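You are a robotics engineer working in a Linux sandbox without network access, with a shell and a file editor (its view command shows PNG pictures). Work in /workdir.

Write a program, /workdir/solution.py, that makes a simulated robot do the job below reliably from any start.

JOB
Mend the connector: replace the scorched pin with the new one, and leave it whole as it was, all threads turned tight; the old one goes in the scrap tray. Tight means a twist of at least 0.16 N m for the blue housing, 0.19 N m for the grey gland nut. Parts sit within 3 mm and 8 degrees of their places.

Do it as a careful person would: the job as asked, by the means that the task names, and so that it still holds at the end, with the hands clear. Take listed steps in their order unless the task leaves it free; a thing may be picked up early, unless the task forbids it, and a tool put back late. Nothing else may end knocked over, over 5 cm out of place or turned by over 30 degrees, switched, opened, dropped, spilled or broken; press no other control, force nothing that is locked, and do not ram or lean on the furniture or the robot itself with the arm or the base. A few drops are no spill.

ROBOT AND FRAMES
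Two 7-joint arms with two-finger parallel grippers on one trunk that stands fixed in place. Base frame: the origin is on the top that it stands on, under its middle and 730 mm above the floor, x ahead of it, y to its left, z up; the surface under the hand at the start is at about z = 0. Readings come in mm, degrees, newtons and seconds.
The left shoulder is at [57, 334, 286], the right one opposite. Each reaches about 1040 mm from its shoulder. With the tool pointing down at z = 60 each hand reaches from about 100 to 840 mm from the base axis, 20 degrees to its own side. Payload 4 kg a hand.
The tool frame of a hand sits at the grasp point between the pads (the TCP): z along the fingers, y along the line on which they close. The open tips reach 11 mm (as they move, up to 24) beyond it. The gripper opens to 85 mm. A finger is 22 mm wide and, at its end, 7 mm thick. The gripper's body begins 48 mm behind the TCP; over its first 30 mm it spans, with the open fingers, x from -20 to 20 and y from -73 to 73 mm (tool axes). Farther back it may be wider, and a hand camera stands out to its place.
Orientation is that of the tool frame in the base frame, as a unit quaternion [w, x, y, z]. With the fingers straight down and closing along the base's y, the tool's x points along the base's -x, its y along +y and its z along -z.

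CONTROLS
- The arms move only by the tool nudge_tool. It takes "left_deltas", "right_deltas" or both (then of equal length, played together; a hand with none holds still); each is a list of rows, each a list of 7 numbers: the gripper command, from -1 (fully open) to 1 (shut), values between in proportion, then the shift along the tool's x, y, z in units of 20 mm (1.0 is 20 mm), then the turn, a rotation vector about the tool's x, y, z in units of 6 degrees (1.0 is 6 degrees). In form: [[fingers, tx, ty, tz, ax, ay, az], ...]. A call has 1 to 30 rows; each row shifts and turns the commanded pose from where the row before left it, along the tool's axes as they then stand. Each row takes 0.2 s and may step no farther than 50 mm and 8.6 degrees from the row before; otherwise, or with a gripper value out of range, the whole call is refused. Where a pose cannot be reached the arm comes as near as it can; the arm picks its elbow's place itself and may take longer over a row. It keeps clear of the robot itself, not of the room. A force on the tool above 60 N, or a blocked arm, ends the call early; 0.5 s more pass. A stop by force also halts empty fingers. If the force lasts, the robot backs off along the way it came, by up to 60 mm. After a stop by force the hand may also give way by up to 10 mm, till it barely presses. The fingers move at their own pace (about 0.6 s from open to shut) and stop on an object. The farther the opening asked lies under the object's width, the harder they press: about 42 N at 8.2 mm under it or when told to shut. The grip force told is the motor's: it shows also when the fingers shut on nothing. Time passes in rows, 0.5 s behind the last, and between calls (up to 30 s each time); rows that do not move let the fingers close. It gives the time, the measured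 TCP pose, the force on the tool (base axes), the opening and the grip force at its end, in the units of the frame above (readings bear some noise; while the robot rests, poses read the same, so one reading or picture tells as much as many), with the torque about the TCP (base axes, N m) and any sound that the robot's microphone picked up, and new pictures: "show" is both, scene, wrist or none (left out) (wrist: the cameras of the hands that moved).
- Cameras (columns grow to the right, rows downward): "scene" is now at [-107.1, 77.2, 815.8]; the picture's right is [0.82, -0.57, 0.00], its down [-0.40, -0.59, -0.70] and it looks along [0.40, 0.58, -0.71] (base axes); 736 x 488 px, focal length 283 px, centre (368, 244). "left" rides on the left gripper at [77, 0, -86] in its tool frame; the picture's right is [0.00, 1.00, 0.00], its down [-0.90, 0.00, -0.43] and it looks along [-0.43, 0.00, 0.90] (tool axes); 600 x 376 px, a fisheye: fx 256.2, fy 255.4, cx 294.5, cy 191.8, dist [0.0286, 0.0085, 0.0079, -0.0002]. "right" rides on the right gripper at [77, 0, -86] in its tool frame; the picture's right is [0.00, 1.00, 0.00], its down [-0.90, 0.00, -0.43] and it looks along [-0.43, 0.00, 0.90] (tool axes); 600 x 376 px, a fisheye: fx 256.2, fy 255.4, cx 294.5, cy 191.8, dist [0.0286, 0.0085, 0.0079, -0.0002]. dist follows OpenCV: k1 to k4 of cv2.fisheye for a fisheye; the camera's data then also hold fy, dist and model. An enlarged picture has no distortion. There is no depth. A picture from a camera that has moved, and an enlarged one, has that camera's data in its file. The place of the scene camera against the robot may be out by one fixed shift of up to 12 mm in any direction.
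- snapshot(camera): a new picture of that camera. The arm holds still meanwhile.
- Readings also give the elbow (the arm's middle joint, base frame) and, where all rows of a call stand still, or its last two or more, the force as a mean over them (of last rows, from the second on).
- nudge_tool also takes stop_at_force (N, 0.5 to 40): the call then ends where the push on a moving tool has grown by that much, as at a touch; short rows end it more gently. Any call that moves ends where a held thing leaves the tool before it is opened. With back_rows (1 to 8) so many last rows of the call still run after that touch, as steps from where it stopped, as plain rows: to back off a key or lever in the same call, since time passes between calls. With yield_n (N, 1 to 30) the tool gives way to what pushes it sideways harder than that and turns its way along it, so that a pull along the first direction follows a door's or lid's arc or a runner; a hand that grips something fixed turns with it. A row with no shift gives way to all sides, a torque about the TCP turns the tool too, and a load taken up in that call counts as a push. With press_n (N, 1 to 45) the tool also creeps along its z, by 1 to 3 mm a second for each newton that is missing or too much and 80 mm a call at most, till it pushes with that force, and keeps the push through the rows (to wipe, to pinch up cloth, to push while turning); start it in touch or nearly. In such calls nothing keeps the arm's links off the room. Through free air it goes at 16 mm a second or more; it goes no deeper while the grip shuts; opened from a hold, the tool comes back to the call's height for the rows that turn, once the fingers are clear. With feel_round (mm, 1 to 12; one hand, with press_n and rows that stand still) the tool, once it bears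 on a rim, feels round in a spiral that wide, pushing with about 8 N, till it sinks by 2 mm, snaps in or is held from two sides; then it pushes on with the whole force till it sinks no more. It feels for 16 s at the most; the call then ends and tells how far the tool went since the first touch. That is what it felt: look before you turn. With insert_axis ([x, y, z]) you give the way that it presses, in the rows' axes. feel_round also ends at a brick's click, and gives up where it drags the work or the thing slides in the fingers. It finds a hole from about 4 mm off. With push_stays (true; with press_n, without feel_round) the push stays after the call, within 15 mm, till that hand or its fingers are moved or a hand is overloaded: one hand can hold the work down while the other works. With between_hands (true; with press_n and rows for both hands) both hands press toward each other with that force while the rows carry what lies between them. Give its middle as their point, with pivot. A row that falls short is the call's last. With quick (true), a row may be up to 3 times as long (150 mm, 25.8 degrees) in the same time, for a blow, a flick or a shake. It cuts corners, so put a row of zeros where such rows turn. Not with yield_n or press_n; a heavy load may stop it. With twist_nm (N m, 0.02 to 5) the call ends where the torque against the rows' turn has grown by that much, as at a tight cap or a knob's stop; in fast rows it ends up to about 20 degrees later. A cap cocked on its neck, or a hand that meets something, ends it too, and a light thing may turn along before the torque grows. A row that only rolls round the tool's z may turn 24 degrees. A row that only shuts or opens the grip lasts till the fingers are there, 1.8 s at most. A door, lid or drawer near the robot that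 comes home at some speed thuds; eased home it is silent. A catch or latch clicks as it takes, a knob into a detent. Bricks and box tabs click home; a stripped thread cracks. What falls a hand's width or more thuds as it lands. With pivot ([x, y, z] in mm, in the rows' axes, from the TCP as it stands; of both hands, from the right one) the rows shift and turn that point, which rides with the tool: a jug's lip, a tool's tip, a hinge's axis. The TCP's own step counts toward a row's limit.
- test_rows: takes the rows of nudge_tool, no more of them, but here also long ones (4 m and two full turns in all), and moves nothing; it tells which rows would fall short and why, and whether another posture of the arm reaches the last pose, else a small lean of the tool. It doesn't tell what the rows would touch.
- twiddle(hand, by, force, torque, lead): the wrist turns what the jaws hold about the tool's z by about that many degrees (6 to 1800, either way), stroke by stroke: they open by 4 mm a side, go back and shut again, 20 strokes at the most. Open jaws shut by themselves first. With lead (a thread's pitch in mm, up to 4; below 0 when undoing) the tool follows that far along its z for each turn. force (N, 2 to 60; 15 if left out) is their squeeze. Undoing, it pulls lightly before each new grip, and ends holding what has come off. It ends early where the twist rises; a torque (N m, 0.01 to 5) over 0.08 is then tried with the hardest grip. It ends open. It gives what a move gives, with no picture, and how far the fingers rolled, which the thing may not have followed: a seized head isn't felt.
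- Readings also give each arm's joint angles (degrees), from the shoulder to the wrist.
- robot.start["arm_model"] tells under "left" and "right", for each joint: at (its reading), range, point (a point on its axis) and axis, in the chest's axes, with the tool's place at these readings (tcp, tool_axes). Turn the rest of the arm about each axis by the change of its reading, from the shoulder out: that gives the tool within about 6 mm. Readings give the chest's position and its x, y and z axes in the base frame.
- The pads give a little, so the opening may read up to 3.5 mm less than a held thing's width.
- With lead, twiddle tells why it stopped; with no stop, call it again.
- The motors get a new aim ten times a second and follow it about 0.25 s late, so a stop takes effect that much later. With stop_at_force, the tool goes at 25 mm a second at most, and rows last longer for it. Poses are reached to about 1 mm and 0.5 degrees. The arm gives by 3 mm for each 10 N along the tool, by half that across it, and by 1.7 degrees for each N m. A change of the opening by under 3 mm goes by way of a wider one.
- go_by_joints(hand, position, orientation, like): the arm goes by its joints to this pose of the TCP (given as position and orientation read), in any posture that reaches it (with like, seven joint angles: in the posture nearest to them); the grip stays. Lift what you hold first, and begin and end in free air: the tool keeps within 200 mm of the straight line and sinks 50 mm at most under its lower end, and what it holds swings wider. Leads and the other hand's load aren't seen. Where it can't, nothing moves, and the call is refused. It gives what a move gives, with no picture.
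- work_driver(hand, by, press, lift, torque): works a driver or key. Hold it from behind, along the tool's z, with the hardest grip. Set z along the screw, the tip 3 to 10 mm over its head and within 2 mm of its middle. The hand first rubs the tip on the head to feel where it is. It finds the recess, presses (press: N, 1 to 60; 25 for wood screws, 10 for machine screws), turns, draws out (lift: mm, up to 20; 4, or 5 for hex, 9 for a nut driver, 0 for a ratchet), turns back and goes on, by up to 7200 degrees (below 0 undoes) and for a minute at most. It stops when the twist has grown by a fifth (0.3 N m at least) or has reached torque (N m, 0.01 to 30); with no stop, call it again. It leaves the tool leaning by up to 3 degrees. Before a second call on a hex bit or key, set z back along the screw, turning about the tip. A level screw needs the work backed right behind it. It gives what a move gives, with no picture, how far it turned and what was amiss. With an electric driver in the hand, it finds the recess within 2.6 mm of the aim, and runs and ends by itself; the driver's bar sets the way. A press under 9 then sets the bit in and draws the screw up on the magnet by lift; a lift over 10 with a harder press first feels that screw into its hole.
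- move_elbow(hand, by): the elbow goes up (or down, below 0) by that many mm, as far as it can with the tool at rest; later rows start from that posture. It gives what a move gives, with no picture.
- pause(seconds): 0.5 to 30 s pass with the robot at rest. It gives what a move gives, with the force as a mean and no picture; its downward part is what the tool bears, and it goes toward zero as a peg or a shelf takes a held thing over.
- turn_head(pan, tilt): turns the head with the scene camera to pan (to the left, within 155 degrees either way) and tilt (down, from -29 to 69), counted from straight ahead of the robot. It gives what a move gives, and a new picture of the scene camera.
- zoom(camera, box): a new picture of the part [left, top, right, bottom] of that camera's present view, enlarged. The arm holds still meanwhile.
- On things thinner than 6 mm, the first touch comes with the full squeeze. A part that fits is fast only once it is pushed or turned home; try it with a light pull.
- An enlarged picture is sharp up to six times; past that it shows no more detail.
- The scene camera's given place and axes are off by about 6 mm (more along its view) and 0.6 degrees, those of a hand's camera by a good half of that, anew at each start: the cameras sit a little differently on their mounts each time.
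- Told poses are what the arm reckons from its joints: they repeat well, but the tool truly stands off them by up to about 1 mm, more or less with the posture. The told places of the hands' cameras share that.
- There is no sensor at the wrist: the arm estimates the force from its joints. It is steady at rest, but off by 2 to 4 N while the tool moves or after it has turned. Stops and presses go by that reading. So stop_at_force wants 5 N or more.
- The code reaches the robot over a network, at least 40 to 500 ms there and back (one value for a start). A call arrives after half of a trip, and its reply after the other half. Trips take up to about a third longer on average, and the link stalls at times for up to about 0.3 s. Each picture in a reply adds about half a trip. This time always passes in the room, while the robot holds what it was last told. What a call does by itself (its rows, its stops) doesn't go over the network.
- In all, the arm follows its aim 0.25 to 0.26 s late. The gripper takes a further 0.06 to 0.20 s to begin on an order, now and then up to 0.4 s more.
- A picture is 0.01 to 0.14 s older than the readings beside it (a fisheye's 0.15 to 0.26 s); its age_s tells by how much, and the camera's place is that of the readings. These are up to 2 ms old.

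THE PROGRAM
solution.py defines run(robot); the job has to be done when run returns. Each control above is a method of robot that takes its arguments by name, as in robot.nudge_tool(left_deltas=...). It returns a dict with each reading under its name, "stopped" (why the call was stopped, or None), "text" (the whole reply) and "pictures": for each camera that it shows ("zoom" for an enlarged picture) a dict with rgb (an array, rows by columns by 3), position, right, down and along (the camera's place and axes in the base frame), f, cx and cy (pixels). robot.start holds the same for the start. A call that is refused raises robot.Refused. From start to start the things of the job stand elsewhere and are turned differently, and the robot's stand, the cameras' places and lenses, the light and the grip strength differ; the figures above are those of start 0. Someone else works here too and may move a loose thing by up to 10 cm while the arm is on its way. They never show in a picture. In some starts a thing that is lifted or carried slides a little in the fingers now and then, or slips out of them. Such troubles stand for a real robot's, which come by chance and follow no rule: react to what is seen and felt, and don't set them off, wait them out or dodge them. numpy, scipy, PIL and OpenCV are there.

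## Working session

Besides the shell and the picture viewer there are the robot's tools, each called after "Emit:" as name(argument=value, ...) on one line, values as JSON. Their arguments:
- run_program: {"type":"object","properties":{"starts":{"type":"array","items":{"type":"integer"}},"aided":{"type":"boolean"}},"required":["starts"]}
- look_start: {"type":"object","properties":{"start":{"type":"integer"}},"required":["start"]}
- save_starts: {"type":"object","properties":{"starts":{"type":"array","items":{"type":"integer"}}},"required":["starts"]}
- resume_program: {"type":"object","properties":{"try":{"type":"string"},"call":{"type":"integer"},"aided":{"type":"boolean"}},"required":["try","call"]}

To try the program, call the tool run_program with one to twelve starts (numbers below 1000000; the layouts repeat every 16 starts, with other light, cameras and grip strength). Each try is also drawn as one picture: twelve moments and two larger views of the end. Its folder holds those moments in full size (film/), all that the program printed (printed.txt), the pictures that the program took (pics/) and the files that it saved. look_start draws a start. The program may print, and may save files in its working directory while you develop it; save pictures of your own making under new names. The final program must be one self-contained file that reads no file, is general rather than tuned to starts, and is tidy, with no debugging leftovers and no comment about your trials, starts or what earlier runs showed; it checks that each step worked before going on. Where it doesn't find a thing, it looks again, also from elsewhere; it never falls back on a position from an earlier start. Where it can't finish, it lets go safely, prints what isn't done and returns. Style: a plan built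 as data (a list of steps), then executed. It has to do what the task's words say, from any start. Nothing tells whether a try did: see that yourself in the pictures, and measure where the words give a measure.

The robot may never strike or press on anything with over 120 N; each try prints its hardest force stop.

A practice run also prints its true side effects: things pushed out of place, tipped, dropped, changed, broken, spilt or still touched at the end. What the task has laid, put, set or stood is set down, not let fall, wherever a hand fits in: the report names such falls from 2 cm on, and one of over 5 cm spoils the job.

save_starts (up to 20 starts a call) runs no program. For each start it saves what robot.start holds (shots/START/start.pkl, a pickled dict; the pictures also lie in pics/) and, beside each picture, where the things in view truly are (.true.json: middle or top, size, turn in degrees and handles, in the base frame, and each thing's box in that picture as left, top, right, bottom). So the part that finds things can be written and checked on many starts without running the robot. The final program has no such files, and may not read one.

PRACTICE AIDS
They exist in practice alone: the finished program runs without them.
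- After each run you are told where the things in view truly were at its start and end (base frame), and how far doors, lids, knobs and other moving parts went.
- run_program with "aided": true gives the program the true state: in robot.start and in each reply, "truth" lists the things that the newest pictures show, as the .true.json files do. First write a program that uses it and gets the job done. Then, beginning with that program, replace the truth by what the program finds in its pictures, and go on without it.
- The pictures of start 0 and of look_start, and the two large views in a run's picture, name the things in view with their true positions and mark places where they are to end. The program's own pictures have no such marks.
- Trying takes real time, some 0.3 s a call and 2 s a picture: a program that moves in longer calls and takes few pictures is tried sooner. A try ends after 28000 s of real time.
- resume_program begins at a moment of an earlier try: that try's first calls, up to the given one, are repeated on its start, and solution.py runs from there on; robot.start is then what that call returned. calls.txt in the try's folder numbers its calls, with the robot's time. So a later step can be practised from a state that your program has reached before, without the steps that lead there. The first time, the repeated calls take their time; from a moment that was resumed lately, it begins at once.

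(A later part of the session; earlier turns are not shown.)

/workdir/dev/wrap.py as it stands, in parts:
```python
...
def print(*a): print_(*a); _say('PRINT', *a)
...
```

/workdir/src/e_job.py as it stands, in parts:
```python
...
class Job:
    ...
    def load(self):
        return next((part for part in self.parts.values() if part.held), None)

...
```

```bash
cd /workdir && sed -n 190,437p runs/019_start1/log.txt | cut -c1-165 | grep -v "^#.* zoom"
```

```text
#122 reaches<laying_stance<scrap test_rows left hand would fall short: row 3, 4, 5, 6, 7, 8, 9 (row 3: joint 4 at its end (1 is at the shoulder); short by 15.0 mm an
#123 reaches<laying_stance<scrap test_rows left hand would fall short: row 3, 4, 5, 6, 7 (row 3: joint 4 at its end (1 is at the shoulder); short by 12.0 mm and 11.0
#124 reaches<laying_stance<scrap test_rows left hand would fall short: row 2, 3, 4, 5, 6, 7 (row 2: joint 4 at its end (1 is at the shoulder); short by 26.0 mm and 1
#125 reaches<laying_stance<scrap test_rows left hand would fall short: row 2, 3, 4, 5, 6, 7 (row 2: joint 4 at its end (1 is at the shoulder); short by 26.0 mm and 1
#126 reaches<laying_stance<scrap test_rows left hand would fall short: row 2, 3, 4, 5, 6, 7 (row 2: joint 4 at its end (1 is at the shoulder); short by 26.0 mm and 1
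#127 reaches<laying_stance<scrap test_rows left hand would fall short: row 2, 3, 4, 5, 6, 7, 8 (row 2: joint 4 at its end (1 is at the shoulder); short by 17.0 mm an
#128 reaches<laying_stance<scrap test_rows left hand would fall short: row 2, 3, 4, 5, 6, 7, 8 (row 2: joint 4 at its end (1 is at the shoulder); short by 17.0 mm an
#129 reaches<laying_stance<scrap test_rows left hand would fall short: row 2, 3, 4, 5, 6, 7, 8 (row 2: joint 4 at its end (1 is at the shoulder); short by 17.0 mm an
#130 reaches<laying_stance<scrap test_rows left hand would fall short: row 2, 3, 4, 5, 6, 7, 8 (row 2: joint 4 at its end (1 is at the shoulder); short by 17.0 mm an
#131 reaches<laying_stance<scrap test_rows left hand would fall short: row 2, 3, 4, 5, 6, 7, 8, 9 (row 2: joint 4 at its end (1 is at the shoulder); short by 11.0 mm
#132 reaches<laying_stance<scrap test_rows left hand would fall short: row 2, 3, 4, 5, 6, 7, 8, 9 (row 2: joint 4 at its end (1 is at the shoulder); short by 9.0 mm 
#133 reaches<laying_stance<scrap test_rows left hand would fall short: row 2, 3, 4, 5, 6, 7, 8, 9, 10 (row 2: joint 4 at its end (1 is at the shoulder); short by 8.0
#134 reaches<laying_stance<scrap test_rows left hand would fall short: row 2, 3, 4, 5, 6, 7, 8, 9, 10 (row 2: joint 4 at its end (1 is at the shoulder); short by 7.0
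#135 reaches<laying_stance<scrap test_rows left hand would fall short: row 2, 3, 4, 5, 6, 7, 8 (row 2: joint 4 at its end (1 is at the shoulder); short by 3.0 mm and
#136 reaches<laying_stance<scrap test_rows left hand would fall short: row 3, 4, 5, 6, 7 (row 3: joint 4 at its end (1 is at the shoulder); short by 14.0 mm and 13.0
#137 reaches<laying_stance<scrap test_rows left hand would fall short: row 3, 4, 5, 6, 7, 8, 9, 10, 11, 12, 13 (row 3: joint 4 at its end (1 is at the shoulder); sho
#138 reaches<laying_stance<scrap test_rows left hand would fall short: row 4, 5 (row 4: joint 4 at its end (1 is at the shoulder); short by 13.0 mm and 14.0 degrees;
#139 reaches<laying_stance<scrap test_rows left hand would fall short: row 2, 3, 4, 5, 6 (row 2: joint 4 at its end (1 is at the shoulder); short by 33.0 mm and 12.0
#140 reaches<laying_stance<scrap test_rows left hand would fall short: row 2, 3, 4, 5, 6 (row 2: joint 4 at its end (1 is at the shoulder); short by 34.0 mm and 13.0
#141 reaches<laying_stance<scrap test_rows left hand would fall short: row 2, 3, 4, 5, 6 (row 2: joint 4 at its end (1 is at the shoulder); short by 33.0 mm and 13.0
#142 reaches<laying_stance<scrap test_rows left hand would fall short: row 2, 3, 4, 5, 6, 7 (row 2: joint 4 at its end (1 is at the shoulder); short by 20.0 mm and 9
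#143 reaches<laying_stance<scrap test_rows left hand would fall short: row 2, 3, 4, 5, 6, 7 (row 2: joint 4 at its end (1 is at the shoulder); short by 19.0 mm and 9
#144 reaches<laying_stance<scrap test_rows left hand would fall short: row 2, 3, 4, 5, 6, 7, 8 (row 2: joint 4 at its end (1 is at the shoulder); short by 13.0 mm an
#145 reaches<laying_stance<scrap test_rows left hand would fall short: row 2, 3, 4, 5, 6, 7, 8 (row 2: joint 4 at its end (1 is at the shoulder); short by 10.0 mm an
#146 reaches<laying_stance<scrap test_rows left hand would fall short: row 2, 3, 4, 5, 6, 7, 8 (row 2: joint 4 at its end (1 is at the shoulder); short by 12.0 mm an
#147 reaches<laying_stance<scrap test_rows left hand would fall short: row 2, 3, 4, 5, 6, 7, 8 (row 2: joint 4 at its end (1 is at the shoulder); short by 11.0 mm an
#148 reaches<laying_stance<scrap test_rows left hand would fall short: row 2, 3, 4, 5, 6, 7, 8, 9 (row 2: joint 4 at its end (1 is at the shoulder); short by 8.0 mm 
#149 reaches<laying_stance<scrap test_rows left hand would fall short: row 2, 3, 4, 5, 6, 7, 8, 9 (row 2: joint 4 at its end (1 is at the shoulder); short by 4.0 mm 
#150 reaches<laying_stance<scrap test_rows left hand would fall short: row 2, 3, 4, 5, 6, 7, 8, 9, 10 (row 2: joint 4 at its end (1 is at the shoulder); short by 3.0
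#151 reaches<laying_stance<scrap test_rows left hand would fall short: row 3, 4, 5, 6, 7 (row 3: joint 4 at its end (1 is at the shoulder); short by 15.0 mm and 13.0
#152 reaches<laying_stance<scrap test_rows left hand would fall short: row 3, 4, 5, 6, 7, 8, 9, 10, 11 (row 3: joint 4 at its end (1 is at the shoulder); short by 9.
#153 reaches<laying_stance<scrap test_rows left hand would fall short: row 3, 4, 5, 6 (row 3: joint 4 at its end (1 is at the shoulder); short by 7.0 mm and 6.0 degr
#154 reaches<laying_stance<scrap test_rows left hand would fall short: row 3, 4, 5, 6, 7, 8, 9, 10, 11, 12 (row 3: joint 4 at its end (1 is at the shoulder); short b
#155 reaches<laying_stance<scrap test_rows every row is in reach
#156 reaches<laying_stance<scrap test_rows every row is in reach
      T scorched pin [250.0, 470.0, 147.0] -57.0 41 [118.0, 175.0]
#157 move<fly_over<scrap t=200 p=[276.1, 460.5, 176.2] yaw=-19 pit=41.7 f=[5.0, 2.0, 5.0] w=8.7 j7=-168 
      T scorched pin [248.0, 471.0, 36.0] -61.0 48 [9.0, 62.0]
#158 feel<scrap t=206 p=[275.9, 461.0, 63.1] yaw=-20 pit=42.0 f=[-0.0, -2.0, 2.0] w=8.7 j7=-159 
      T scorched pin [247.0, 471.0, 19.0] -103.0 86 [9.0, 29.0]
#159 fingers<scrap t=207 p=[275.6, 461.3, 61.8] yaw=-20 pit=42.0 f=[-1.0, -1.0, -0.0] w=22.5 j7=-160 
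#160 move<scrap t=208 p=[288.3, 456.5, 86.3] yaw=-20 pit=41.9 f=[-2.0, -1.0, -2.0] w=22.5 j7=-159 
#161 move<fly_over<look_at_tray<lies_in_tray<scra t=210 p=[287.9, 456.3, 131.6] yaw=-20 pit=41.9 f=[0.0, -2.0, -1.0] w=22.5 j7=-157 
#162 move<fly_over<look_at_tray<lies_in_tray<scra t=215 p=[220.7, 443.0, 177.4] yaw=-139 pit=0.4 f=[-4.0, -2.0, -5.0] w=22.5 j7=-14 
#163 snapshot<look_at_tray<lies_in_tray<scrap snapshot 
      scan OLD_PIN x45 s=0.85 at=[216.5, 478.4, 18.6]
STEP put in the new pin
#165 move<fly_over<hover<grasp<take t=222 p=[353.1, 423.8, 110.8] yaw=-139 pit=0.3 f=[-6.0, -2.0, -3.0] w=22.5 j7=2 
      scan NEW_PIN x1 s=0.89 at=[352.9, 423.5, 11.7]
      fit NEW_PIN x1 q=0.95 at=[353.1, 424.0, 11.7] yaw=0.0 lean=0.0 hand=[1.2, -0.8, 99.1]
#167 move<grasp<take<install t=222 p=[353.1, 423.8, 111.1] yaw=-139 pit=0.3 f=[-6.0, -2.0, -3.0] w=22.5 j7=2 
#168 feel<lower<grasp<take<install t=224 p=[353.0, 423.9, 81.6] yaw=-139 pit=0.3 f=[1.0, 0.0, -2.0] w=22.5 j7=7 
#169 fingers<grasp<take<install t=225 p=[353.0, 423.9, 82.1] yaw=-139 pit=0.3 f=[1.0, 1.0, -1.0] w=8.7 j7=7 
      T new pin [354.0, 425.0, 87.0] -135.0 0 [56.0, 118.0]
#170 feel<take<install t=228 p=[353.0, 424.2, 125.8] yaw=-139 pit=0.2 f=[0.0, -0.0, -2.0] w=8.7 j7=-1 
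      T new pin [353.0, 425.0, 137.0] -135.0 0 [106.0, 168.0]
      fit NEW_PIN x1 q=0.96 at=[352.9, 424.5, 55.5] yaw=0.1 lean=0.0 hand=[1.1, -0.7, 70.0]
#172 move<fly_over<put<install t=230 p=[353.1, 424.2, 175.8] yaw=-139 pit=0.3 f=[1.0, -2.0, -2.0] w=8.7 j7=-9 
      T new pin [403.0, 560.0, 136.0] -102.0 0 [105.0, 167.0]
#173 move<fly_over<put<install t=232 p=[402.6, 559.2, 175.0] yaw=-106 pit=0.1 f=[1.0, -1.0, -1.0] w=8.7 j7=-14 
      T new pin [402.0, 558.0, 136.0] -101.0 0 [105.0, 167.0]
      fit NEW_PIN x1 q=0.93 at=[402.2, 559.5, 105.4] yaw=32.9 lean=0.0 hand=[1.3, -0.7, 69.6]
      fit BASE x1 q=0.84 at=[399.0, 546.9, 9.6] yaw=73.5 lean=0.0 hand=[-11.8, -0.5, 165.3]
#175 move<put<install t=234 p=[401.6, 557.3, 174.9] yaw=-106 pit=0.6 f=[1.0, -1.0, 0.0] w=8.7 j7=-15 
      T new pin [402.0, 558.0, 107.0] -101.0 1 [76.0, 138.0]
#176 feel<put<install t=235 p=[401.6, 556.5, 146.1] yaw=-106 pit=1.1 f=[-1.0, -1.0, -0.0] w=8.7 j7=-13 
#177 settle<put<install t=236 p=[402.6, 557.2, 146.0] yaw=-106 pit=1.1 f=[-0.0, -0.0, -0.0] w=8.7 j7=-13 
#178 settle<put<install t=237 p=[402.1, 556.1, 146.0] yaw=-106 pit=1.1 f=[-0.0, 1.0, -0.0] w=8.7 j7=-13 
#179 settle<put<install t=238 p=[402.5, 557.4, 145.8] yaw=-106 pit=1.1 f=[-0.0, -0.0, 0.0] w=8.7 j7=-13 
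#180 settle<put<install t=239 p=[402.2, 556.7, 145.6] yaw=-106 pit=1.1 f=[0.0, 0.0, 0.0] w=8.7 j7=-13 
      T new pin [403.0, 560.0, 63.0] -101.0 1 [32.0, 94.0]
#181 feel<put<install t=244 p=[402.9, 558.3, 102.2] yaw=-106 pit=1.2 f=[-0.0, -1.0, 1.0] w=8.7 j7=-9 stopped in row 20 (left hand): the force on the tool changed by 
      T green pin [409.0, 538.0, 63.0] -140.0 0 [32.0, 94.0]
      fit NEW_PIN x1 q=0.98 at=[403.2, 560.4, 32.3] yaw=33.4 lean=0.0 hand=[1.6, -0.6, 69.8]
#183 fingers<let_go<put<install t=245 p=[402.5, 557.6, 102.2] yaw=-106 pit=1.1 f=[-1.0, -0.0, -1.0] w=22.5 j7=-9 
#184 move<let_go<put<install t=247 p=[402.7, 557.1, 127.9] yaw=-106 pit=1.2 f=[-1.0, -1.0, -1.0] w=22.5 j7=-12 
      fit BASE x1 q=0.79 at=[399.2, 547.6, 9.6] yaw=73.5 lean=0.0 hand=[-11.2, -1.6, 118.1]
      scan NEW_PIN x1 s=0.89 at=[403.4, 559.9, 32.3]
      fit NEW_PIN x1 q=0.98 at=[402.9, 559.7, 32.1] yaw=33.3 lean=0.0 hand=[1.8, -1.2, 95.9]
STEP put back the pin keeper
#186 move<fly_over<hover<grasp<take t=248 p=[402.5, 557.0, 133.2] yaw=-106 pit=1.2 f=[-0.0, -1.0, -2.0] w=22.5 j7=-12 
#187 move<fly_over<hover<grasp<take t=250 p=[513.1, 557.3, 132.9] yaw=-124 pit=0.4 f=[-2.0, -1.0, -2.0] w=22.5 j7=-6 
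#188 fingers<hover<grasp<take<install t=251 p=[513.1, 557.3, 133.1] yaw=-124 pit=0.4 f=[-2.0, -1.0, -1.0] w=24.3 j7=-6 
      scan KEEPER x1 s=0.93 at=[513.7, 554.1, 10.1]
      fit KEEPER x1 q=0.96 at=[513.5, 555.1, 10.2] yaw=55.0 lean=0.0 hand=[-1.0, 0.7, 122.8]
#190 move<grasp<take<install t=252 p=[512.6, 556.1, 132.9] yaw=-124 pit=0.4 f=[-1.0, -1.0, -2.0] w=24.3 j7=-6 
#191 feel<lower<grasp<take<install t=256 p=[513.2, 555.7, 53.2] yaw=-124 pit=0.4 f=[0.0, 0.0, 2.0] w=24.3 j7=-2 
#192 settle<grasp<take<install t=257 p=[513.9, 555.4, 53.8] yaw=-124 pit=0.4 f=[0.0, 0.0, 2.0] w=24.3 j7=-2 
#193 fingers<grasp<take<install t=258 p=[513.4, 555.6, 53.8] yaw=-124 pit=0.4 f=[3.0, 1.0, 0.0] w=9.9 j7=-2 
      T red pin keeper [514.0, 556.0, 38.0] -155.0 1 [24.0, 51.0]
#194 feel<take<install t=259 p=[513.5, 555.5, 67.7] yaw=-124 pit=0.4 f=[-1.0, -0.0, -1.0] w=9.9 j7=-3 
      T red pin keeper [514.0, 556.0, 123.0] -155.0 1 [109.0, 137.0]
      fit KEEPER x1 q=0.96 at=[513.5, 556.4, 24.1] yaw=55.1 lean=0.0 hand=[1.5, -1.0, 43.6]
#196 move<fly_over<put<install t=262 p=[513.3, 555.4, 153.2] yaw=-124 pit=0.4 f=[-3.0, -1.0, -0.0] w=9.9 j7=-7 
      T red pin keeper [399.0, 547.0, 122.0] -137.0 1 [108.0, 136.0]
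#197 move<fly_over<put<install t=264 p=[399.2, 546.5, 152.4] yaw=-106 pit=0.0 f=[-1.0, -0.0, 1.0] w=9.9 j7=-15 
      fit KEEPER x1 q=0.94 at=[398.4, 547.2, 108.9] yaw=73.4 lean=0.0 hand=[1.5, -1.0, 43.6]
      fit BASE x1 q=0.96 at=[399.3, 547.6, 9.7] yaw=73.5 lean=0.0 hand=[2.4, -0.5, 142.9]
#199 move<put<install t=266 p=[399.4, 546.6, 152.2] yaw=-106 pit=0.0 f=[-1.0, -0.0, 2.0] w=9.9 j7=-15 
      T red pin keeper [400.0, 547.0, 111.0] -137.0 1 [97.0, 125.0]
#200 feel<put<install t=267 p=[399.6, 546.9, 140.9] yaw=-106 pit=0.0 f=[-0.0, 1.0, -0.0] w=9.9 j7=-14 
#201 settle<put<install t=268 p=[399.8, 545.7, 140.8] yaw=-106 pit=0.0 f=[-0.0, 1.0, -1.0] w=9.9 j7=-14 
      T red pin keeper [400.0, 547.0, 92.0] -137.0 1 [78.0, 106.0]
#202 feel<put<install t=270 p=[400.3, 546.1, 122.1] yaw=-106 pit=0.0 f=[-1.0, -1.0, 2.0] w=9.9 j7=-13 stopped in row 10 (left hand): the force on the tool changed by
      fit KEEPER x1 q=0.95 at=[399.7, 547.0, 78.1] yaw=73.6 lean=0.0 hand=[1.5, -1.0, 43.6]
#204 fingers<let_go<put<install t=272 p=[400.3, 546.1, 122.0] yaw=-106 pit=0.0 f=[-1.0, -1.0, 1.0] w=23.7 j7=-13 
#205 move<let_go<put<install t=273 p=[399.9, 545.5, 142.0] yaw=-106 pit=0.0 f=[1.0, -1.0, -1.0] w=23.7 j7=-15 
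      fit BASE x1 q=0.90 at=[399.2, 547.6, 9.7] yaw=73.3 lean=0.0 hand=[3.1, -1.4, 132.0]
      scan KEEPER x1 s=0.96 at=[399.8, 547.1, 78.1]
      fit KEEPER x1 q=0.95 at=[399.7, 546.8, 78.1] yaw=73.4 lean=0.0 hand=[2.3, -0.5, 63.6]
STEP put back the liner with the cord clamp
#207 move<fly_over<hover<grasp<take t=274 p=[399.7, 545.5, 143.7] yaw=-106 pit=0.0 f=[0.0, -1.0, -1.0] w=23.7 j7=-15 
#208 move<fly_over<hover<grasp<take t=276 p=[409.5, 661.0, 143.8] yaw=-139 pit=-0.0 f=[-0.0, 0.0, -1.0] w=23.7 j7=23 
#209 fingers<hover<grasp<take<install t=278 p=[409.5, 660.8, 143.7] yaw=-139 pit=-0.0 f=[-0.0, -1.0, -1.0] w=62.4 j7=23 
      scan LINER x1 s=0.95 at=[410.9, 660.6, 9.0]
      fit LINER x1 q=1.00 at=[410.3, 659.8, 8.9] yaw=40.6 lean=0.0 hand=[1.1, 0.8, 135.1]
#211 move<grasp<take<install t=279 p=[409.5, 660.8, 143.7] yaw=-139 pit=-0.0 f=[-0.0, -0.0, -1.0] w=62.4 j7=23 
#212 feel<lower<grasp<take<install t=284 p=[409.9, 660.3, 37.9] yaw=-139 pit=-0.0 f=[1.0, -0.0, 3.0] w=62.4 j7=29 
#213 fingers<grasp<take<install t=285 p=[410.0, 660.3, 38.3] yaw=-139 pit=-0.0 f=[0.0, 0.0, 3.0] w=41.1 j7=29 
      T white liner [411.0, 661.0, 41.0] -135.0 0 [25.0, 56.0]
      T black cord clamp [411.0, 661.0, 61.0] -135.0 1 [52.0, 71.0]
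#214 feel<take<install t=287 p=[410.1, 660.4, 53.7] yaw=-139 pit=0.1 f=[-0.0, -1.0, -2.0] w=41.1 j7=28 
      T white liner [411.0, 661.0, 136.0] -135.0 0 [121.0, 151.0]
      T black cord clamp [411.0, 661.0, 157.0] -135.0 1 [147.0, 166.0]
      fit LINER x1 q=0.93 at=[410.7, 661.5, 25.3] yaw=40.5 lean=0.0 hand=[2.2, -0.9, 28.4]
#216 move<fly_over<put<install t=289 p=[410.0, 660.4, 149.1] yaw=-139 pit=0.1 f=[-0.0, -1.0, -2.0] w=41.1 j7=22 
      T white liner [400.0, 547.0, 136.0] -102.0 0 [121.0, 151.0]
      T black cord clamp [400.0, 547.0, 157.0] -102.0 0 [147.0, 166.0]
#217 move<fly_over<put<install t=292 p=[399.3, 545.7, 149.2] yaw=-107 pit=0.2 f=[0.0, -1.0, -1.0] w=41.1 j7=-15 
      fit LINER x1 q=0.96 at=[399.1, 547.8, 120.6] yaw=73.0 lean=0.0 hand=[2.3, -1.0, 28.3]
      fit BASE x1 q=0.92 at=[399.2, 547.9, 9.7] yaw=73.3 lean=0.0 hand=[2.2, -1.7, 139.3]
#219 move<put<install t=293 p=[399.3, 545.8, 149.0] yaw=-107 pit=0.2 f=[1.0, -1.0, -1.0] w=41.1 j7=-15 
      T white liner [400.0, 547.0, 124.0] -102.0 0 [109.0, 139.0]
      T black cord clamp [400.0, 547.0, 145.0] -102.0 0 [135.0, 154.0]
#220 feel<put<install t=294 p=[399.6, 545.8, 137.3] yaw=-106 pit=0.0 f=[0.0, 1.0, 1.0] w=41.1 j7=-14 
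#221 settle<put<install t=295 p=[399.4, 545.7, 137.3] yaw=-106 pit=0.2 f=[-1.0, 3.0, 0.0] w=41.1 j7=-14 
      T white liner [399.0, 546.0, 98.0] -102.0 0 [83.0, 113.0]
      T black cord clamp [399.0, 546.0, 119.0] -102.0 0 [109.0, 129.0]
#222 feel<put<install t=298 p=[398.8, 544.9, 111.2] yaw=-106 pit=0.0 f=[1.0, -2.0, 1.0] w=41.1 j7=-12 stopped in row 13 (left hand): the force on the tool changed by
      fit LINER x1 q=0.98 at=[398.5, 546.3, 82.9] yaw=73.4 lean=0.0 hand=[2.3, -0.9, 28.4]
#224 fingers<let_go<put<install t=299 p=[399.4, 545.8, 111.3] yaw=-106 pit=0.0 f=[1.0, -2.0, -0.0] w=62.4 j7=-12 
#225 move<let_go<put<install t=301 p=[398.8, 545.3, 158.6] yaw=-106 pit=0.2 f=[1.0, -1.0, -1.0] w=62.4 j7=-16 
      fit BASE x1 q=0.94 at=[399.3, 547.7, 9.6] yaw=73.3 lean=0.0 hand=[2.9, -1.0, 148.8]
      scan LINER x1 s=0.99 at=[398.9, 546.4, 82.9]
      fit LINER x1 q=0.96 at=[398.6, 546.0, 82.2] yaw=73.4 lean=0.0 hand=[1.3, -0.8, 76.2]
STEP put back the housing
#227 move<fly_over<hover<grasp<take t=302 p=[399.0, 545.7, 160.6] yaw=-106 pit=0.2 f=[-1.0, -2.0, -1.0] w=62.4 j7=-16 
#228 move<fly_over<hover<grasp<take t=305 p=[496.9, 643.5, 161.8] yaw=-139 pit=0.2 f=[-2.0, -2.0, -2.0] w=62.4 j7=13 
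#229 fingers<hover<grasp<take<install t=306 p=[497.0, 643.4, 161.8] yaw=-139 pit=0.2 f=[-1.0, -2.0, -2.0] w=72.3 j7=13 
      scan HOUSING x1 s=0.77 at=[496.8, 642.1, 9.0]
      fit HOUSING x1 q=0.85 at=[497.7, 642.4, 9.1] yaw=-89.4 lean=0.0 hand=[0.7, 0.3, 152.6]
#231 move<grasp<take<install t=307 p=[497.0, 643.4, 161.8] yaw=-139 pit=0.2 f=[-1.0, -2.0, -2.0] w=72.3 j7=13 
#232 feel<lower<grasp<take<install t=311 p=[497.2, 643.1, 61.1] yaw=-139 pit=0.2 f=[2.0, 1.0, 2.0] w=72.3 j7=17 
#233 settle<grasp<take<install t=312 p=[498.1, 642.2, 61.6] yaw=-139 pit=0.2 f=[2.0, -0.0, 2.0] w=72.3 j7=17 
#234 fingers<grasp<take<install t=314 p=[498.0, 642.3, 61.7] yaw=-139 pit=0.2 f=[2.0, -0.0, 2.0] w=54.9 j7=17 
      T blue housing [498.0, 643.0, 64.0] 155.0 0 [25.0, 103.0]
#235 feel<take<install t=315 p=[497.8, 642.4, 77.0] yaw=-139 pit=0.2 f=[0.0, -0.0, -3.0] w=54.9 j7=16 
      T blue housing [498.0, 643.0, 182.0] 155.0 0 [143.0, 221.0]
      fit HOUSING x1 q=0.92 at=[497.7, 642.8, 24.6] yaw=-89.3 lean=0.2 hand=[1.4, -0.8, 52.1]
#237 move<fly_over<put<install t=318 p=[497.5, 642.1, 195.1] yaw=-139 pit=0.2 f=[-2.0, 0.0, -2.0] w=54.9 j7=11 
      T blue housing [399.0, 546.0, 181.0] 155.0 0 [142.0, 220.0]
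#238 move<fly_over<put<install t=321 p=[398.8, 545.9, 194.3] yaw=-139 pit=0.2 f=[1.0, -0.0, -0.0] w=54.9 j7=8 
      fit HOUSING x1 q=0.94 at=[398.8, 546.6, 142.2] yaw=-89.3 lean=0.0 hand=[1.5, -0.9, 52.3]
      fit BASE x1 q=0.77 at=[398.6, 547.2, 9.6] yaw=73.3 lean=0.0 hand=[1.4, -2.0, 184.9]
#240 move<put<install t=322 p=[397.4, 545.4, 194.9] yaw=-139 pit=0.2 f=[1.0, 0.0, -1.0] w=54.9 j7=8 
      T blue housing [398.0, 546.0, 171.0] 155.0 0 [132.0, 210.0]
#241 feel<put<install t=323 p=[397.9, 545.9, 184.1] yaw=-139 pit=0.2 f=[-1.0, -0.0, -0.0] w=54.9 j7=9 
      T blue housing [399.0, 545.0, 113.0] 155.0 0 [74.0, 152.0]
#242 feel<put<install t=329 p=[398.2, 545.1, 125.9] yaw=-139 pit=0.2 f=[-1.0, 0.0, 1.0] w=54.9 j7=13 stopped in row 27 (left hand): the force on the tool changed by 
      T blue housing [398.0, 545.0, 177.0] 155.0 0 [138.0, 216.0]
      fit HOUSING x1 q=0.93 at=[398.3, 545.5, 73.6] yaw=-89.3 lean=0.0 hand=[1.5, -0.8, 52.2]
#244 move<put<install t=332 p=[397.5, 544.6, 189.7] yaw=-139 pit=0.2 f=[-2.0, 1.0, -2.0] w=54.9 j7=8 
      fit HOUSING x1 q=0.95 at=[397.8, 545.2, 137.2] yaw=-89.3 lean=0.0 hand=[1.5, -0.9, 52.3]
      fit BASE x1 q=0.78 at=[399.0, 547.2, 9.6] yaw=73.3 lean=0.0 hand=[3.4, -2.2, 179.9]
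#246 move<put<install t=333 p=[398.1, 545.9, 189.1] yaw=-139 pit=0.2 f=[-2.0, 0.0, -2.0] w=54.9 j7=8 
      T blue housing [399.0, 546.0, 171.0] 155.0 0 [132.0, 210.0]
#247 feel<put<install t=334 p=[398.4, 545.6, 183.6] yaw=-139 pit=0.2 f=[1.0, -1.0, -0.0] w=54.9 j7=8 
      T blue housing [400.0, 548.0, 111.0] 155.0 0 [72.0, 150.0]
#248 feel<put<install t=340 p=[399.1, 547.1, 124.3] yaw=-139 pit=0.2 f=[1.0, 2.0, 0.0] w=54.9 j7=13 stopped in row 27 (left hand): the force on the tool changed by a
      fit HOUSING x1 q=0.91 at=[399.5, 547.7, 71.6] yaw=-89.3 lean=0.0 hand=[1.7, -1.0, 52.4]
#250 fingers<let_go<put<install t=341 p=[398.7, 545.6, 123.8] yaw=-139 pit=0.2 f=[-0.0, 2.0, 1.0] w=72.9 j7=13 
#251 move<let_go<put<install t=344 p=[398.6, 545.6, 187.5] yaw=-139 pit=0.2 f=[1.0, 1.0, -0.0] w=72.9 j7=8 
      scan HOUSING x1 s=0.81 at=[401.0, 549.2, 71.6]
      fit HOUSING x1 q=0.85 at=[399.2, 547.5, 71.2] yaw=-89.3 lean=0.0 hand=[2.6, -2.3, 115.8]
STEP screw the housing tight
#253 move<fly_over<hover<twist_tight<tighten_hous t=345 p=[399.4, 547.3, 189.3] yaw=-139 pit=0.2 f=[-1.0, -0.0, -0.0] w=72.9 j7=8 
      scan HOUSING x1 s=0.76 at=[400.7, 549.0, 71.2]
      fit HOUSING x1 q=0.85 at=[399.6, 547.7, 71.3] yaw=-89.3 lean=0.0 hand=[1.1, -1.3, 117.8]
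#255 fingers<twist_tight<tighten_housing t=346 p=[399.6, 547.3, 189.2] yaw=-139 pit=0.2 f=[-0.0, 0.0, -0.0] w=72.9 j7=8 
#256 move<twist_tight<tighten_housing t=346 p=[399.9, 548.3, 189.2] yaw=-139 pit=0.2 f=[-1.0, 0.0, 0.0] w=72.9 j7=8 
#257 feel<lower<twist_tight<tighten_housing t=350 p=[399.6, 547.9, 123.5] yaw=-139 pit=0.2 f=[2.0, 0.0, -0.0] w=72.9 j7=13 
      T new pin [404.0, 560.0, 63.0] -106.0 0 [32.0, 94.0]
      T blue pin [386.0, 545.0, 63.0] -141.0 0 [32.0, 94.0]
      T green pin [408.0, 537.0, 63.0] -145.0 0 [32.0, 94.0]
      T red pin keeper [400.0, 547.0, 92.0] -142.0 0 [78.0, 105.0]
      T white liner [399.0, 546.0, 98.0] -107.0 0 [83.0, 113.0]
      T black cord clamp [399.0, 546.0, 119.0] -107.0 0 [109.0, 128.0]
      T blue shroud [399.0, 548.0, 49.0] -140.0 0 [24.0, 74.0]
      T blue housing [400.0, 548.0, 105.0] 151.0 0 [66.0, 144.0]
      T steel holder [400.0, 548.0, 28.0] -140.0 0 [10.0, 46.0]
#258 twiddle<twist_tight<tighten_housing t=409 p=[399.7, 547.8, 118.5] yaw=-262 pit=0.6 f=[2.0, 1.0, 0.0] w=68.7 j7=92 fingers rolled: 706.0 | strokes: 6 | stopped: 
#259 fingers<twist_tight<tighten_housing t=410 p=[399.7, 547.8, 118.5] yaw=-262 pit=0.6 f=[2.0, 0.0, 0.0] w=72.9 j7=92 
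#260 move<twist_tight<tighten_housing t=412 p=[399.9, 548.0, 187.3] yaw=-262 pit=0.6 f=[1.0, 0.0, -0.0] w=72.9 j7=97 
      scan HOUSING x3 s=0.78 at=[398.1, 548.7, 65.6]
      fit HOUSING x3 q=0.98 at=[399.4, 547.7, 65.8] yaw=73.3 lean=0.0 hand=[-0.7, -0.2, 121.2]
STEP screw the gland nut tight
#262 move<fly_over<hover<twist_tight<tighten_nut t=418 p=[399.9, 548.2, 184.2] yaw=-140 pit=-0.0 f=[1.0, 0.0, -0.0] w=72.9 j7=-10 
      scan HOUSING x1 s=0.81 at=[400.9, 549.2, 65.8]
      fit HOUSING x1 q=0.92 at=[399.1, 548.2, 65.7] yaw=73.3 lean=0.0 hand=[0.8, -0.9, 118.5]
#264 fingers<twist_tight<tighten_nut t=419 p=[399.9, 548.3, 184.2] yaw=-140 pit=-0.0 f=[1.0, -0.0, -1.0] w=52.8 j7=-10 
#265 move<twist_tight<tighten_nut t=419 p=[399.9, 548.3, 184.2] yaw=-140 pit=-0.0 f=[1.0, -0.0, -0.0] w=52.8 j7=-10 
#266 feel<lower<twist_tight<tighten_nut t=421 p=[399.4, 548.1, 158.3] yaw=-140 pit=-0.1 f=[0.0, 1.0, 0.0] w=52.8 j7=-12 
#267 twiddle<twist_tight<tighten_nut t=433 p=[399.4, 548.0, 158.3] yaw=-147 pit=-0.1 f=[0.0, 1.0, -1.0] w=51.6 j7=-5 fingers rolled: 2.0 | strokes: 2 | stopped: the 
#268 fingers<twist_tight<tighten_nut t=434 p=[399.3, 548.0, 158.3] yaw=-147 pit=-0.1 f=[-0.0, 2.0, -0.0] w=71.7 j7=-5 
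#269 move<twist_tight<tighten_nut t=436 p=[399.4, 548.5, 181.2] yaw=-147 pit=-0.1 f=[-0.0, 1.0, -1.0] w=72.0 j7=-5 
      scan HOUSING x3 s=0.78 at=[400.1, 549.2, 65.6]
      fit HOUSING x3 q=0.94 at=[399.1, 548.2, 65.3] yaw=73.3 lean=0.0 hand=[1.2, -0.3, 115.7]
STEP stand clear
#271 move<stand_clear t=438 p=[398.8, 548.5, 289.9] yaw=-147 pit=-0.1 f=[1.0, 2.0, -2.0] w=72.0 j7=-3 
PRINT The connector is mended and the scorched pin lies in the scrap tray.
END
```

View /workdir/runs/019_start1/film.png

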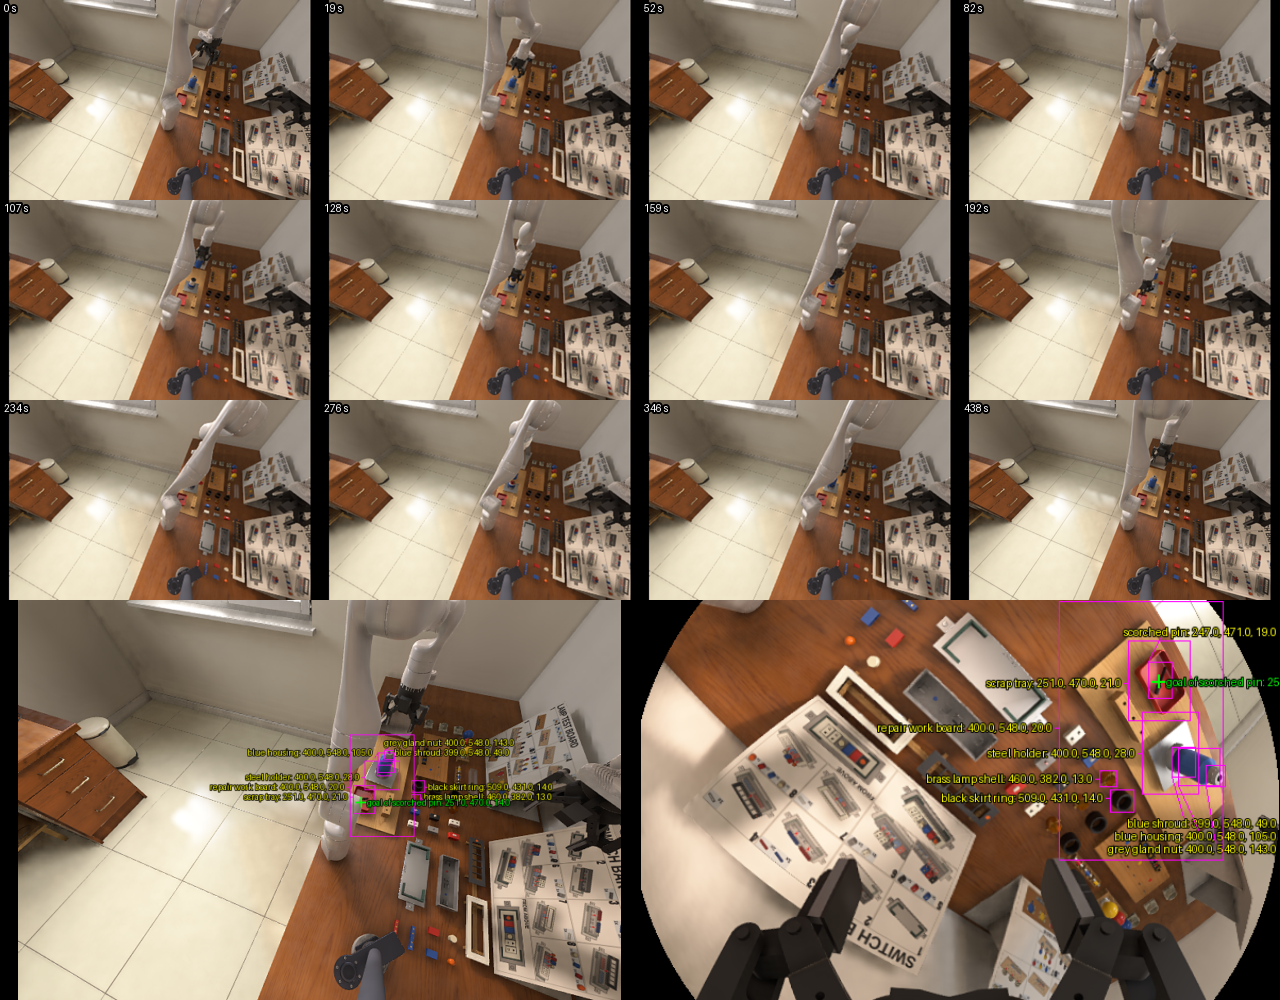

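```bash
cd /workdir && ls runs; grep -l "steel" runs/*/printed.txt runs/*/log.txt 2>/dev/null | head -30; grep -h "steel" runs/01[0-8]*/printed.txt runs/01[0-8]*/log.txt 2>/dev/null | cut -c1-120 | head -30; sed -n 1,12p runs/019_start1/calls.txt | cut -c1-300; grep -n "test_rows" runs/019_start1/calls.txt | head -3 | cut -c1-400
```

```text
002_start1
003_start1
004_start1
005_start1
006_start1
007_start1
008_start1
009_start1
010_start1
011_start1
012_start1
013_start0
013_start2
013_start3
013_start4
013_start5
013_start6
014_start3
015_start3
016_start10
016_start11
016_start12
016_start13
016_start14
016_start15
016_start3
016_start5
016_start6
016_start7
016_start8
016_start9
017_start2
017_start3
017_start4
017_start7
018_start1
019_start1
runs/013_start3/log.txt
runs/013_start5/log.txt
runs/016_start12/log.txt
runs/016_start13/log.txt
runs/019_start1/log.txt
   T undone steel holder [401.0, 545.0, 28.0] -121.0 0 rel [-5.000e+00 -1.000e-01  1.043e+02]
   T up steel holder [399.0, 544.0, 28.0] -121.0 0 rel [ -6.6  -2.4 167.3]
   T undone steel holder [399.0, 547.0, 28.0] -129.0 0 rel [ -1.2  -0.8 104.5]
   T lifted steel holder [398.0, 547.0, 28.0] -135.0 0 rel [  1.2  -0.9 166.6]
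   T lifted steel holder [434.0, 475.0, 28.0] -114.0 0 rel [ 60.   67.4 122.1]
1 0.9 s nudge_tool
2 2.7 s nudge_tool
3 4.7 s nudge_tool
4 4.7 s snapshot
5 6.9 s nudge_tool
6 7.0 s zoom
7 7.1 s snapshot
8 10.7 s nudge_tool
9 10.8 s zoom
10 10.9 s snapshot
11 12.7 s nudge_tool
12 12.8 s zoom
110:110 192.1 s test_rows
111:111 192.2 s test_rows
112:112 192.3 s test_rows
```

```bash
cd /workdir && grep -n "twiddle" -A3 runs/01[3-8]*/printed.txt runs/01[3-8]*/log.txt 2>/dev/null | cut -c1-330 | head -40; python3 -c "
import pickle
s=pickle.load(open('shots/1/start.pkl','rb'))
for j in s['arm_model']['left']['joints'] if isinstance(s['arm_model']['left'],dict) and 'joints' in s['arm_model']['left'] else [s['arm_model']['left']]: print(j)
print({k:v for k,v in s['arm_model']['left'].items() if k!='joints'})"
```

```text
runs/013_start0/log.txt:15:[twiddle] t=95.0 p=[398.8, 619.0, 141.3] yaw=75.0 tilt=[-0.3  0.5] f=[-0.3, 0.9, 1.8] mz=-0.02 w=54.9 gf=41.7 j7=-169.8 STOP
runs/013_start0/log.txt-16-     >> fingers rolled: -930.0 | strokes: 6 | stopped: it has come off its thread and is still held
runs/013_start0/log.txt-17-   T undone blue housing [399.0, 618.0, 117.0] 75.0 1 rel [ 1.1 -0.6 24.3]
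runs/013_start0/log.txt-18-   T undone grey gland nut [399.0, 619.0, 155.0] 75.0 1 rel [ -0.2  -0.1 -13.7]
--
runs/013_start0/log.txt:209:[twiddle] t=369.8 p=[399.6, 618.7, 123.7] yaw=97.5 tilt=[-0.6  0.2] f=[0.5, 0.3, 2.8] mz=0.03 w=68.5 gf=0.1 j7=101.8 STOP
runs/013_start0/log.txt-210-     >> fingers rolled: 721.0 | strokes: 6 | stopped: the twist at the wrist rose to the torque asked for
runs/013_start0/log.txt-211-   T tight blue housing [400.0, 619.0, 105.0] -136.0 0 rel [-0.2 -0.6 18.7]
runs/013_start0/log.txt-212-   T tight grey gland nut [400.0, 619.0, 143.0] -136.0 0 rel [ -0.3  -0.3 -19.3]
--
runs/013_start0/log.txt:214:[twiddle] t=384.2 p=[399.5, 619.3, 159.6] yaw=86.9 tilt=[-0.3  0.2] f=[0.1, -0.5, 2.1] mz=-0.21 w=52.1 gf=0.0 j7=113.4 STOP
runs/013_start0/log.txt-215-     >> fingers rolled: 2.0 | strokes: 2 | stopped: the twist at the wrist rose to the torque asked for
runs/013_start0/log.txt-216-[go] t=386.4 p=[399.4, 619.6, 250.1] yaw=86.9 tilt=[-0.3  0.2] f=[0.0, 0.6, 3.4] mz=-0.17 w=52.1 gf=0.1 j7=117.9
--
runs/013_start2/log.txt:9:[twiddle] t=72.4 p=[399.1, 618.6, 135.4] yaw=75.0 tilt=[ 0.2 -0. ] f=[0.4, -4.5, -2.5] mz=0.24 w=54.8 gf=42.7 j7=-170.3 STOP
runs/013_start2/log.txt-10-     >> fingers rolled: -750.0 | strokes: 5 | stopped: it has come off its thread and is still held
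runs/013_start2/log.txt-11-   T undone blue housing [399.0, 619.0, 116.0] -106.0 0 rel [-0.4  0.3 19.4]
runs/013_start2/log.txt-12-   T undone grey gland nut [399.0, 619.0, 154.0] -106.0 0 rel [ -0.4   0.1 -18.6]
--
runs/013_start2/log.txt:213:[twiddle] t=356.0 p=[399.2, 619.1, 125.6] yaw=98.1 tilt=[ 0.3 -0.1] f=[0.6, -1.7, -1.0] mz=0.05 w=68.8 gf=0.1 j7=102.0 STOP
runs/013_start2/log.txt-214-     >> fingers rolled: 721.0 | strokes: 6 | stopped: the twist at the wrist rose to the torque asked for
runs/013_start2/log.txt-215-   T tight blue housing [399.0, 619.0, 105.0] 43.0 0 rel [ 0.   0.3 20.6]
runs/013_start2/log.txt-216-   T tight grey gland nut [399.0, 619.0, 143.0] 43.0 0 rel [  0.1   0.1 -17.4]
--
runs/013_start2/log.txt:218:[twiddle] t=370.8 p=[399.1, 619.4, 159.0] yaw=86.7 tilt=[ 0.4 -0.3] f=[-0.5, -1.8, -0.5] mz=0.07 w=52.0 gf=0.0 j7=113.7 STOP
runs/013_start2/log.txt-219-     >> fingers rolled: 2.0 | strokes: 2 | stopped: the twist at the wrist rose to the torque asked for
runs/013_start2/log.txt-220-[go] t=372.9 p=[399.7, 619.0, 250.3] yaw=86.7 tilt=[ 0.4 -0.1] f=[-0.6, -1.7, -1.2] mz=-0.08 w=52.0 gf=0.0 j7=118.2
--
runs/013_start3/log.txt:11:[twiddle] t=94.3 p=[399.3, 548.5, 132.3] yaw=-76.4 tilt=[0.3 0.8] f=[-1.5, -0.9, -1.9] mz=-0.04 w=68.3 gf=0.1 j7=-49.2 STOP
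runs/013_start3/log.txt-12-     >> fingers rolled: -768.0 | strokes: 7 | stopped: the twist at the wrist rose to the torque asked for
runs/013_start3/log.txt-13-   T undone blue shroud [400.0, 546.0, 49.0] -121.0 0 rel [-3.6 -0.6 83.3]
runs/013_start3/log.txt-14-   T undone blue housing [401.0, 545.0, 111.0] -92.0 0 rel [-4.1  0.6 21.3]
--
runs/013_start4/log.txt:9:[twiddle] t=89.8 p=[399.7, 547.3, 137.7] yaw=74.7 tilt=[0.2 0.3] f=[5.4, -1.8, -4.0] mz=-0.15 w=54.7 gf=34.5 j7=-171.4 STOP
runs/013_start4/log.txt-10-     >> fingers rolled: -930.0 | strokes: 6 | stopped: it has come off its thread and is still held
runs/013_start4/log.txt-11-   T undone blue housing [400.0, 548.0, 117.0] 74.0 0 rel [-0.6 -0.1 20.7]
runs/013_start4/log.txt-12-   T undone grey gland nut [400.0, 548.0, 155.0] 74.0 0 rel [ -0.9  -0.1 -17.3]
--
runs/013_start4/log.txt:208:[twiddle] t=388.7 p=[399.5, 548.0, 125.1] yaw=101.4 tilt=[0.6 0.1] f=[1.9, 0.6, 1.1] mz=0.04 w=68.7 gf=0.0 j7=89.5 STOP
runs/013_start4/log.txt-209-     >> fingers rolled: 706.0 | strokes: 6 | stopped: the twist at the wrist rose to the torque asked for
{'at': [-1.25, 5.41, 29.55, 91.99, -2.66, 83.31, -148.98], 'range': [[-175.0, 175.0], [-126.0, 126.0], [-175.0, 175.0], [2.0, 145.0], [-175.0, 175.0], [-117.0, 117.0], [-175.0, 175.0]], 'point': [[60.0, 330.0, -128.3], [59.9, 335.4, 0.0], [79.6, 342.2, 209.5], [102.7, 337.1, 418.6], [283.4, 438.3, 394.0], [373.6, 492.3, 381.7], [373.7, 492.2, 214.2]], 'axis': [[0.0, 0.0, -1.0], [-0.0219, 0.9998, 0.0], [0.0943, 0.0021, 0.9955], [-0.5098, 0.859, 0.0465], [0.8513, 0.5116, -0.1166], [-0.515, 0.8572, 0.0005], [-0.0004, 0.0003, -1.0]], 'slides': [False, False, False, False, False, False, False], 'tcp': [373.6, 492.3, 72.2], 'tool_axes': [[-1.0, 0.0004, 0.0004], [0.0004, 1.0, 0.0003], [-0.0004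, 0.0003, -1.0]]}
{'at': [-1.25, 5.41, 29.55, 91.99, -2.66, 83.31, -148.98], 'range': [[-175.0, 175.0], [-126.0, 126.0], [-175.0, 175.0], [2.0, 145.0], [-175.0, 175.0], [-117.0, 117.0], [-175.0, 175.0]], 'point': [[60.0, 330.0, -128.3], [59.9, 335.4, 0.0], [79.6, 342.2, 209.5], [102.7, 337.1, 418.6], [283.4, 438.3, 394.0], [373.6, 492.3, 381.7], [373.7, 492.2, 214.2]], 'axis': [[0.0, 0.0, -1.0], [-0.0219, 0.9998, 0.0], [0.0943, 0.0021, 0.9955], [-0.5098, 0.859, 0.0465], [0.8513, 0.5116, -0.1166], [-0.515, 0.8572, 0.0005], [-0.0004, 0.0003, -1.0]], 'slides': [False, False, False, False, False, False, False], 'tcp': [373.6, 492.3, 72.2], 'tool_axes': [[-1.0, 0.0004, 0.0004], [0.0004, 1.0, 0.0003], [-0.0004, 0.0003, -1.0]]}
```

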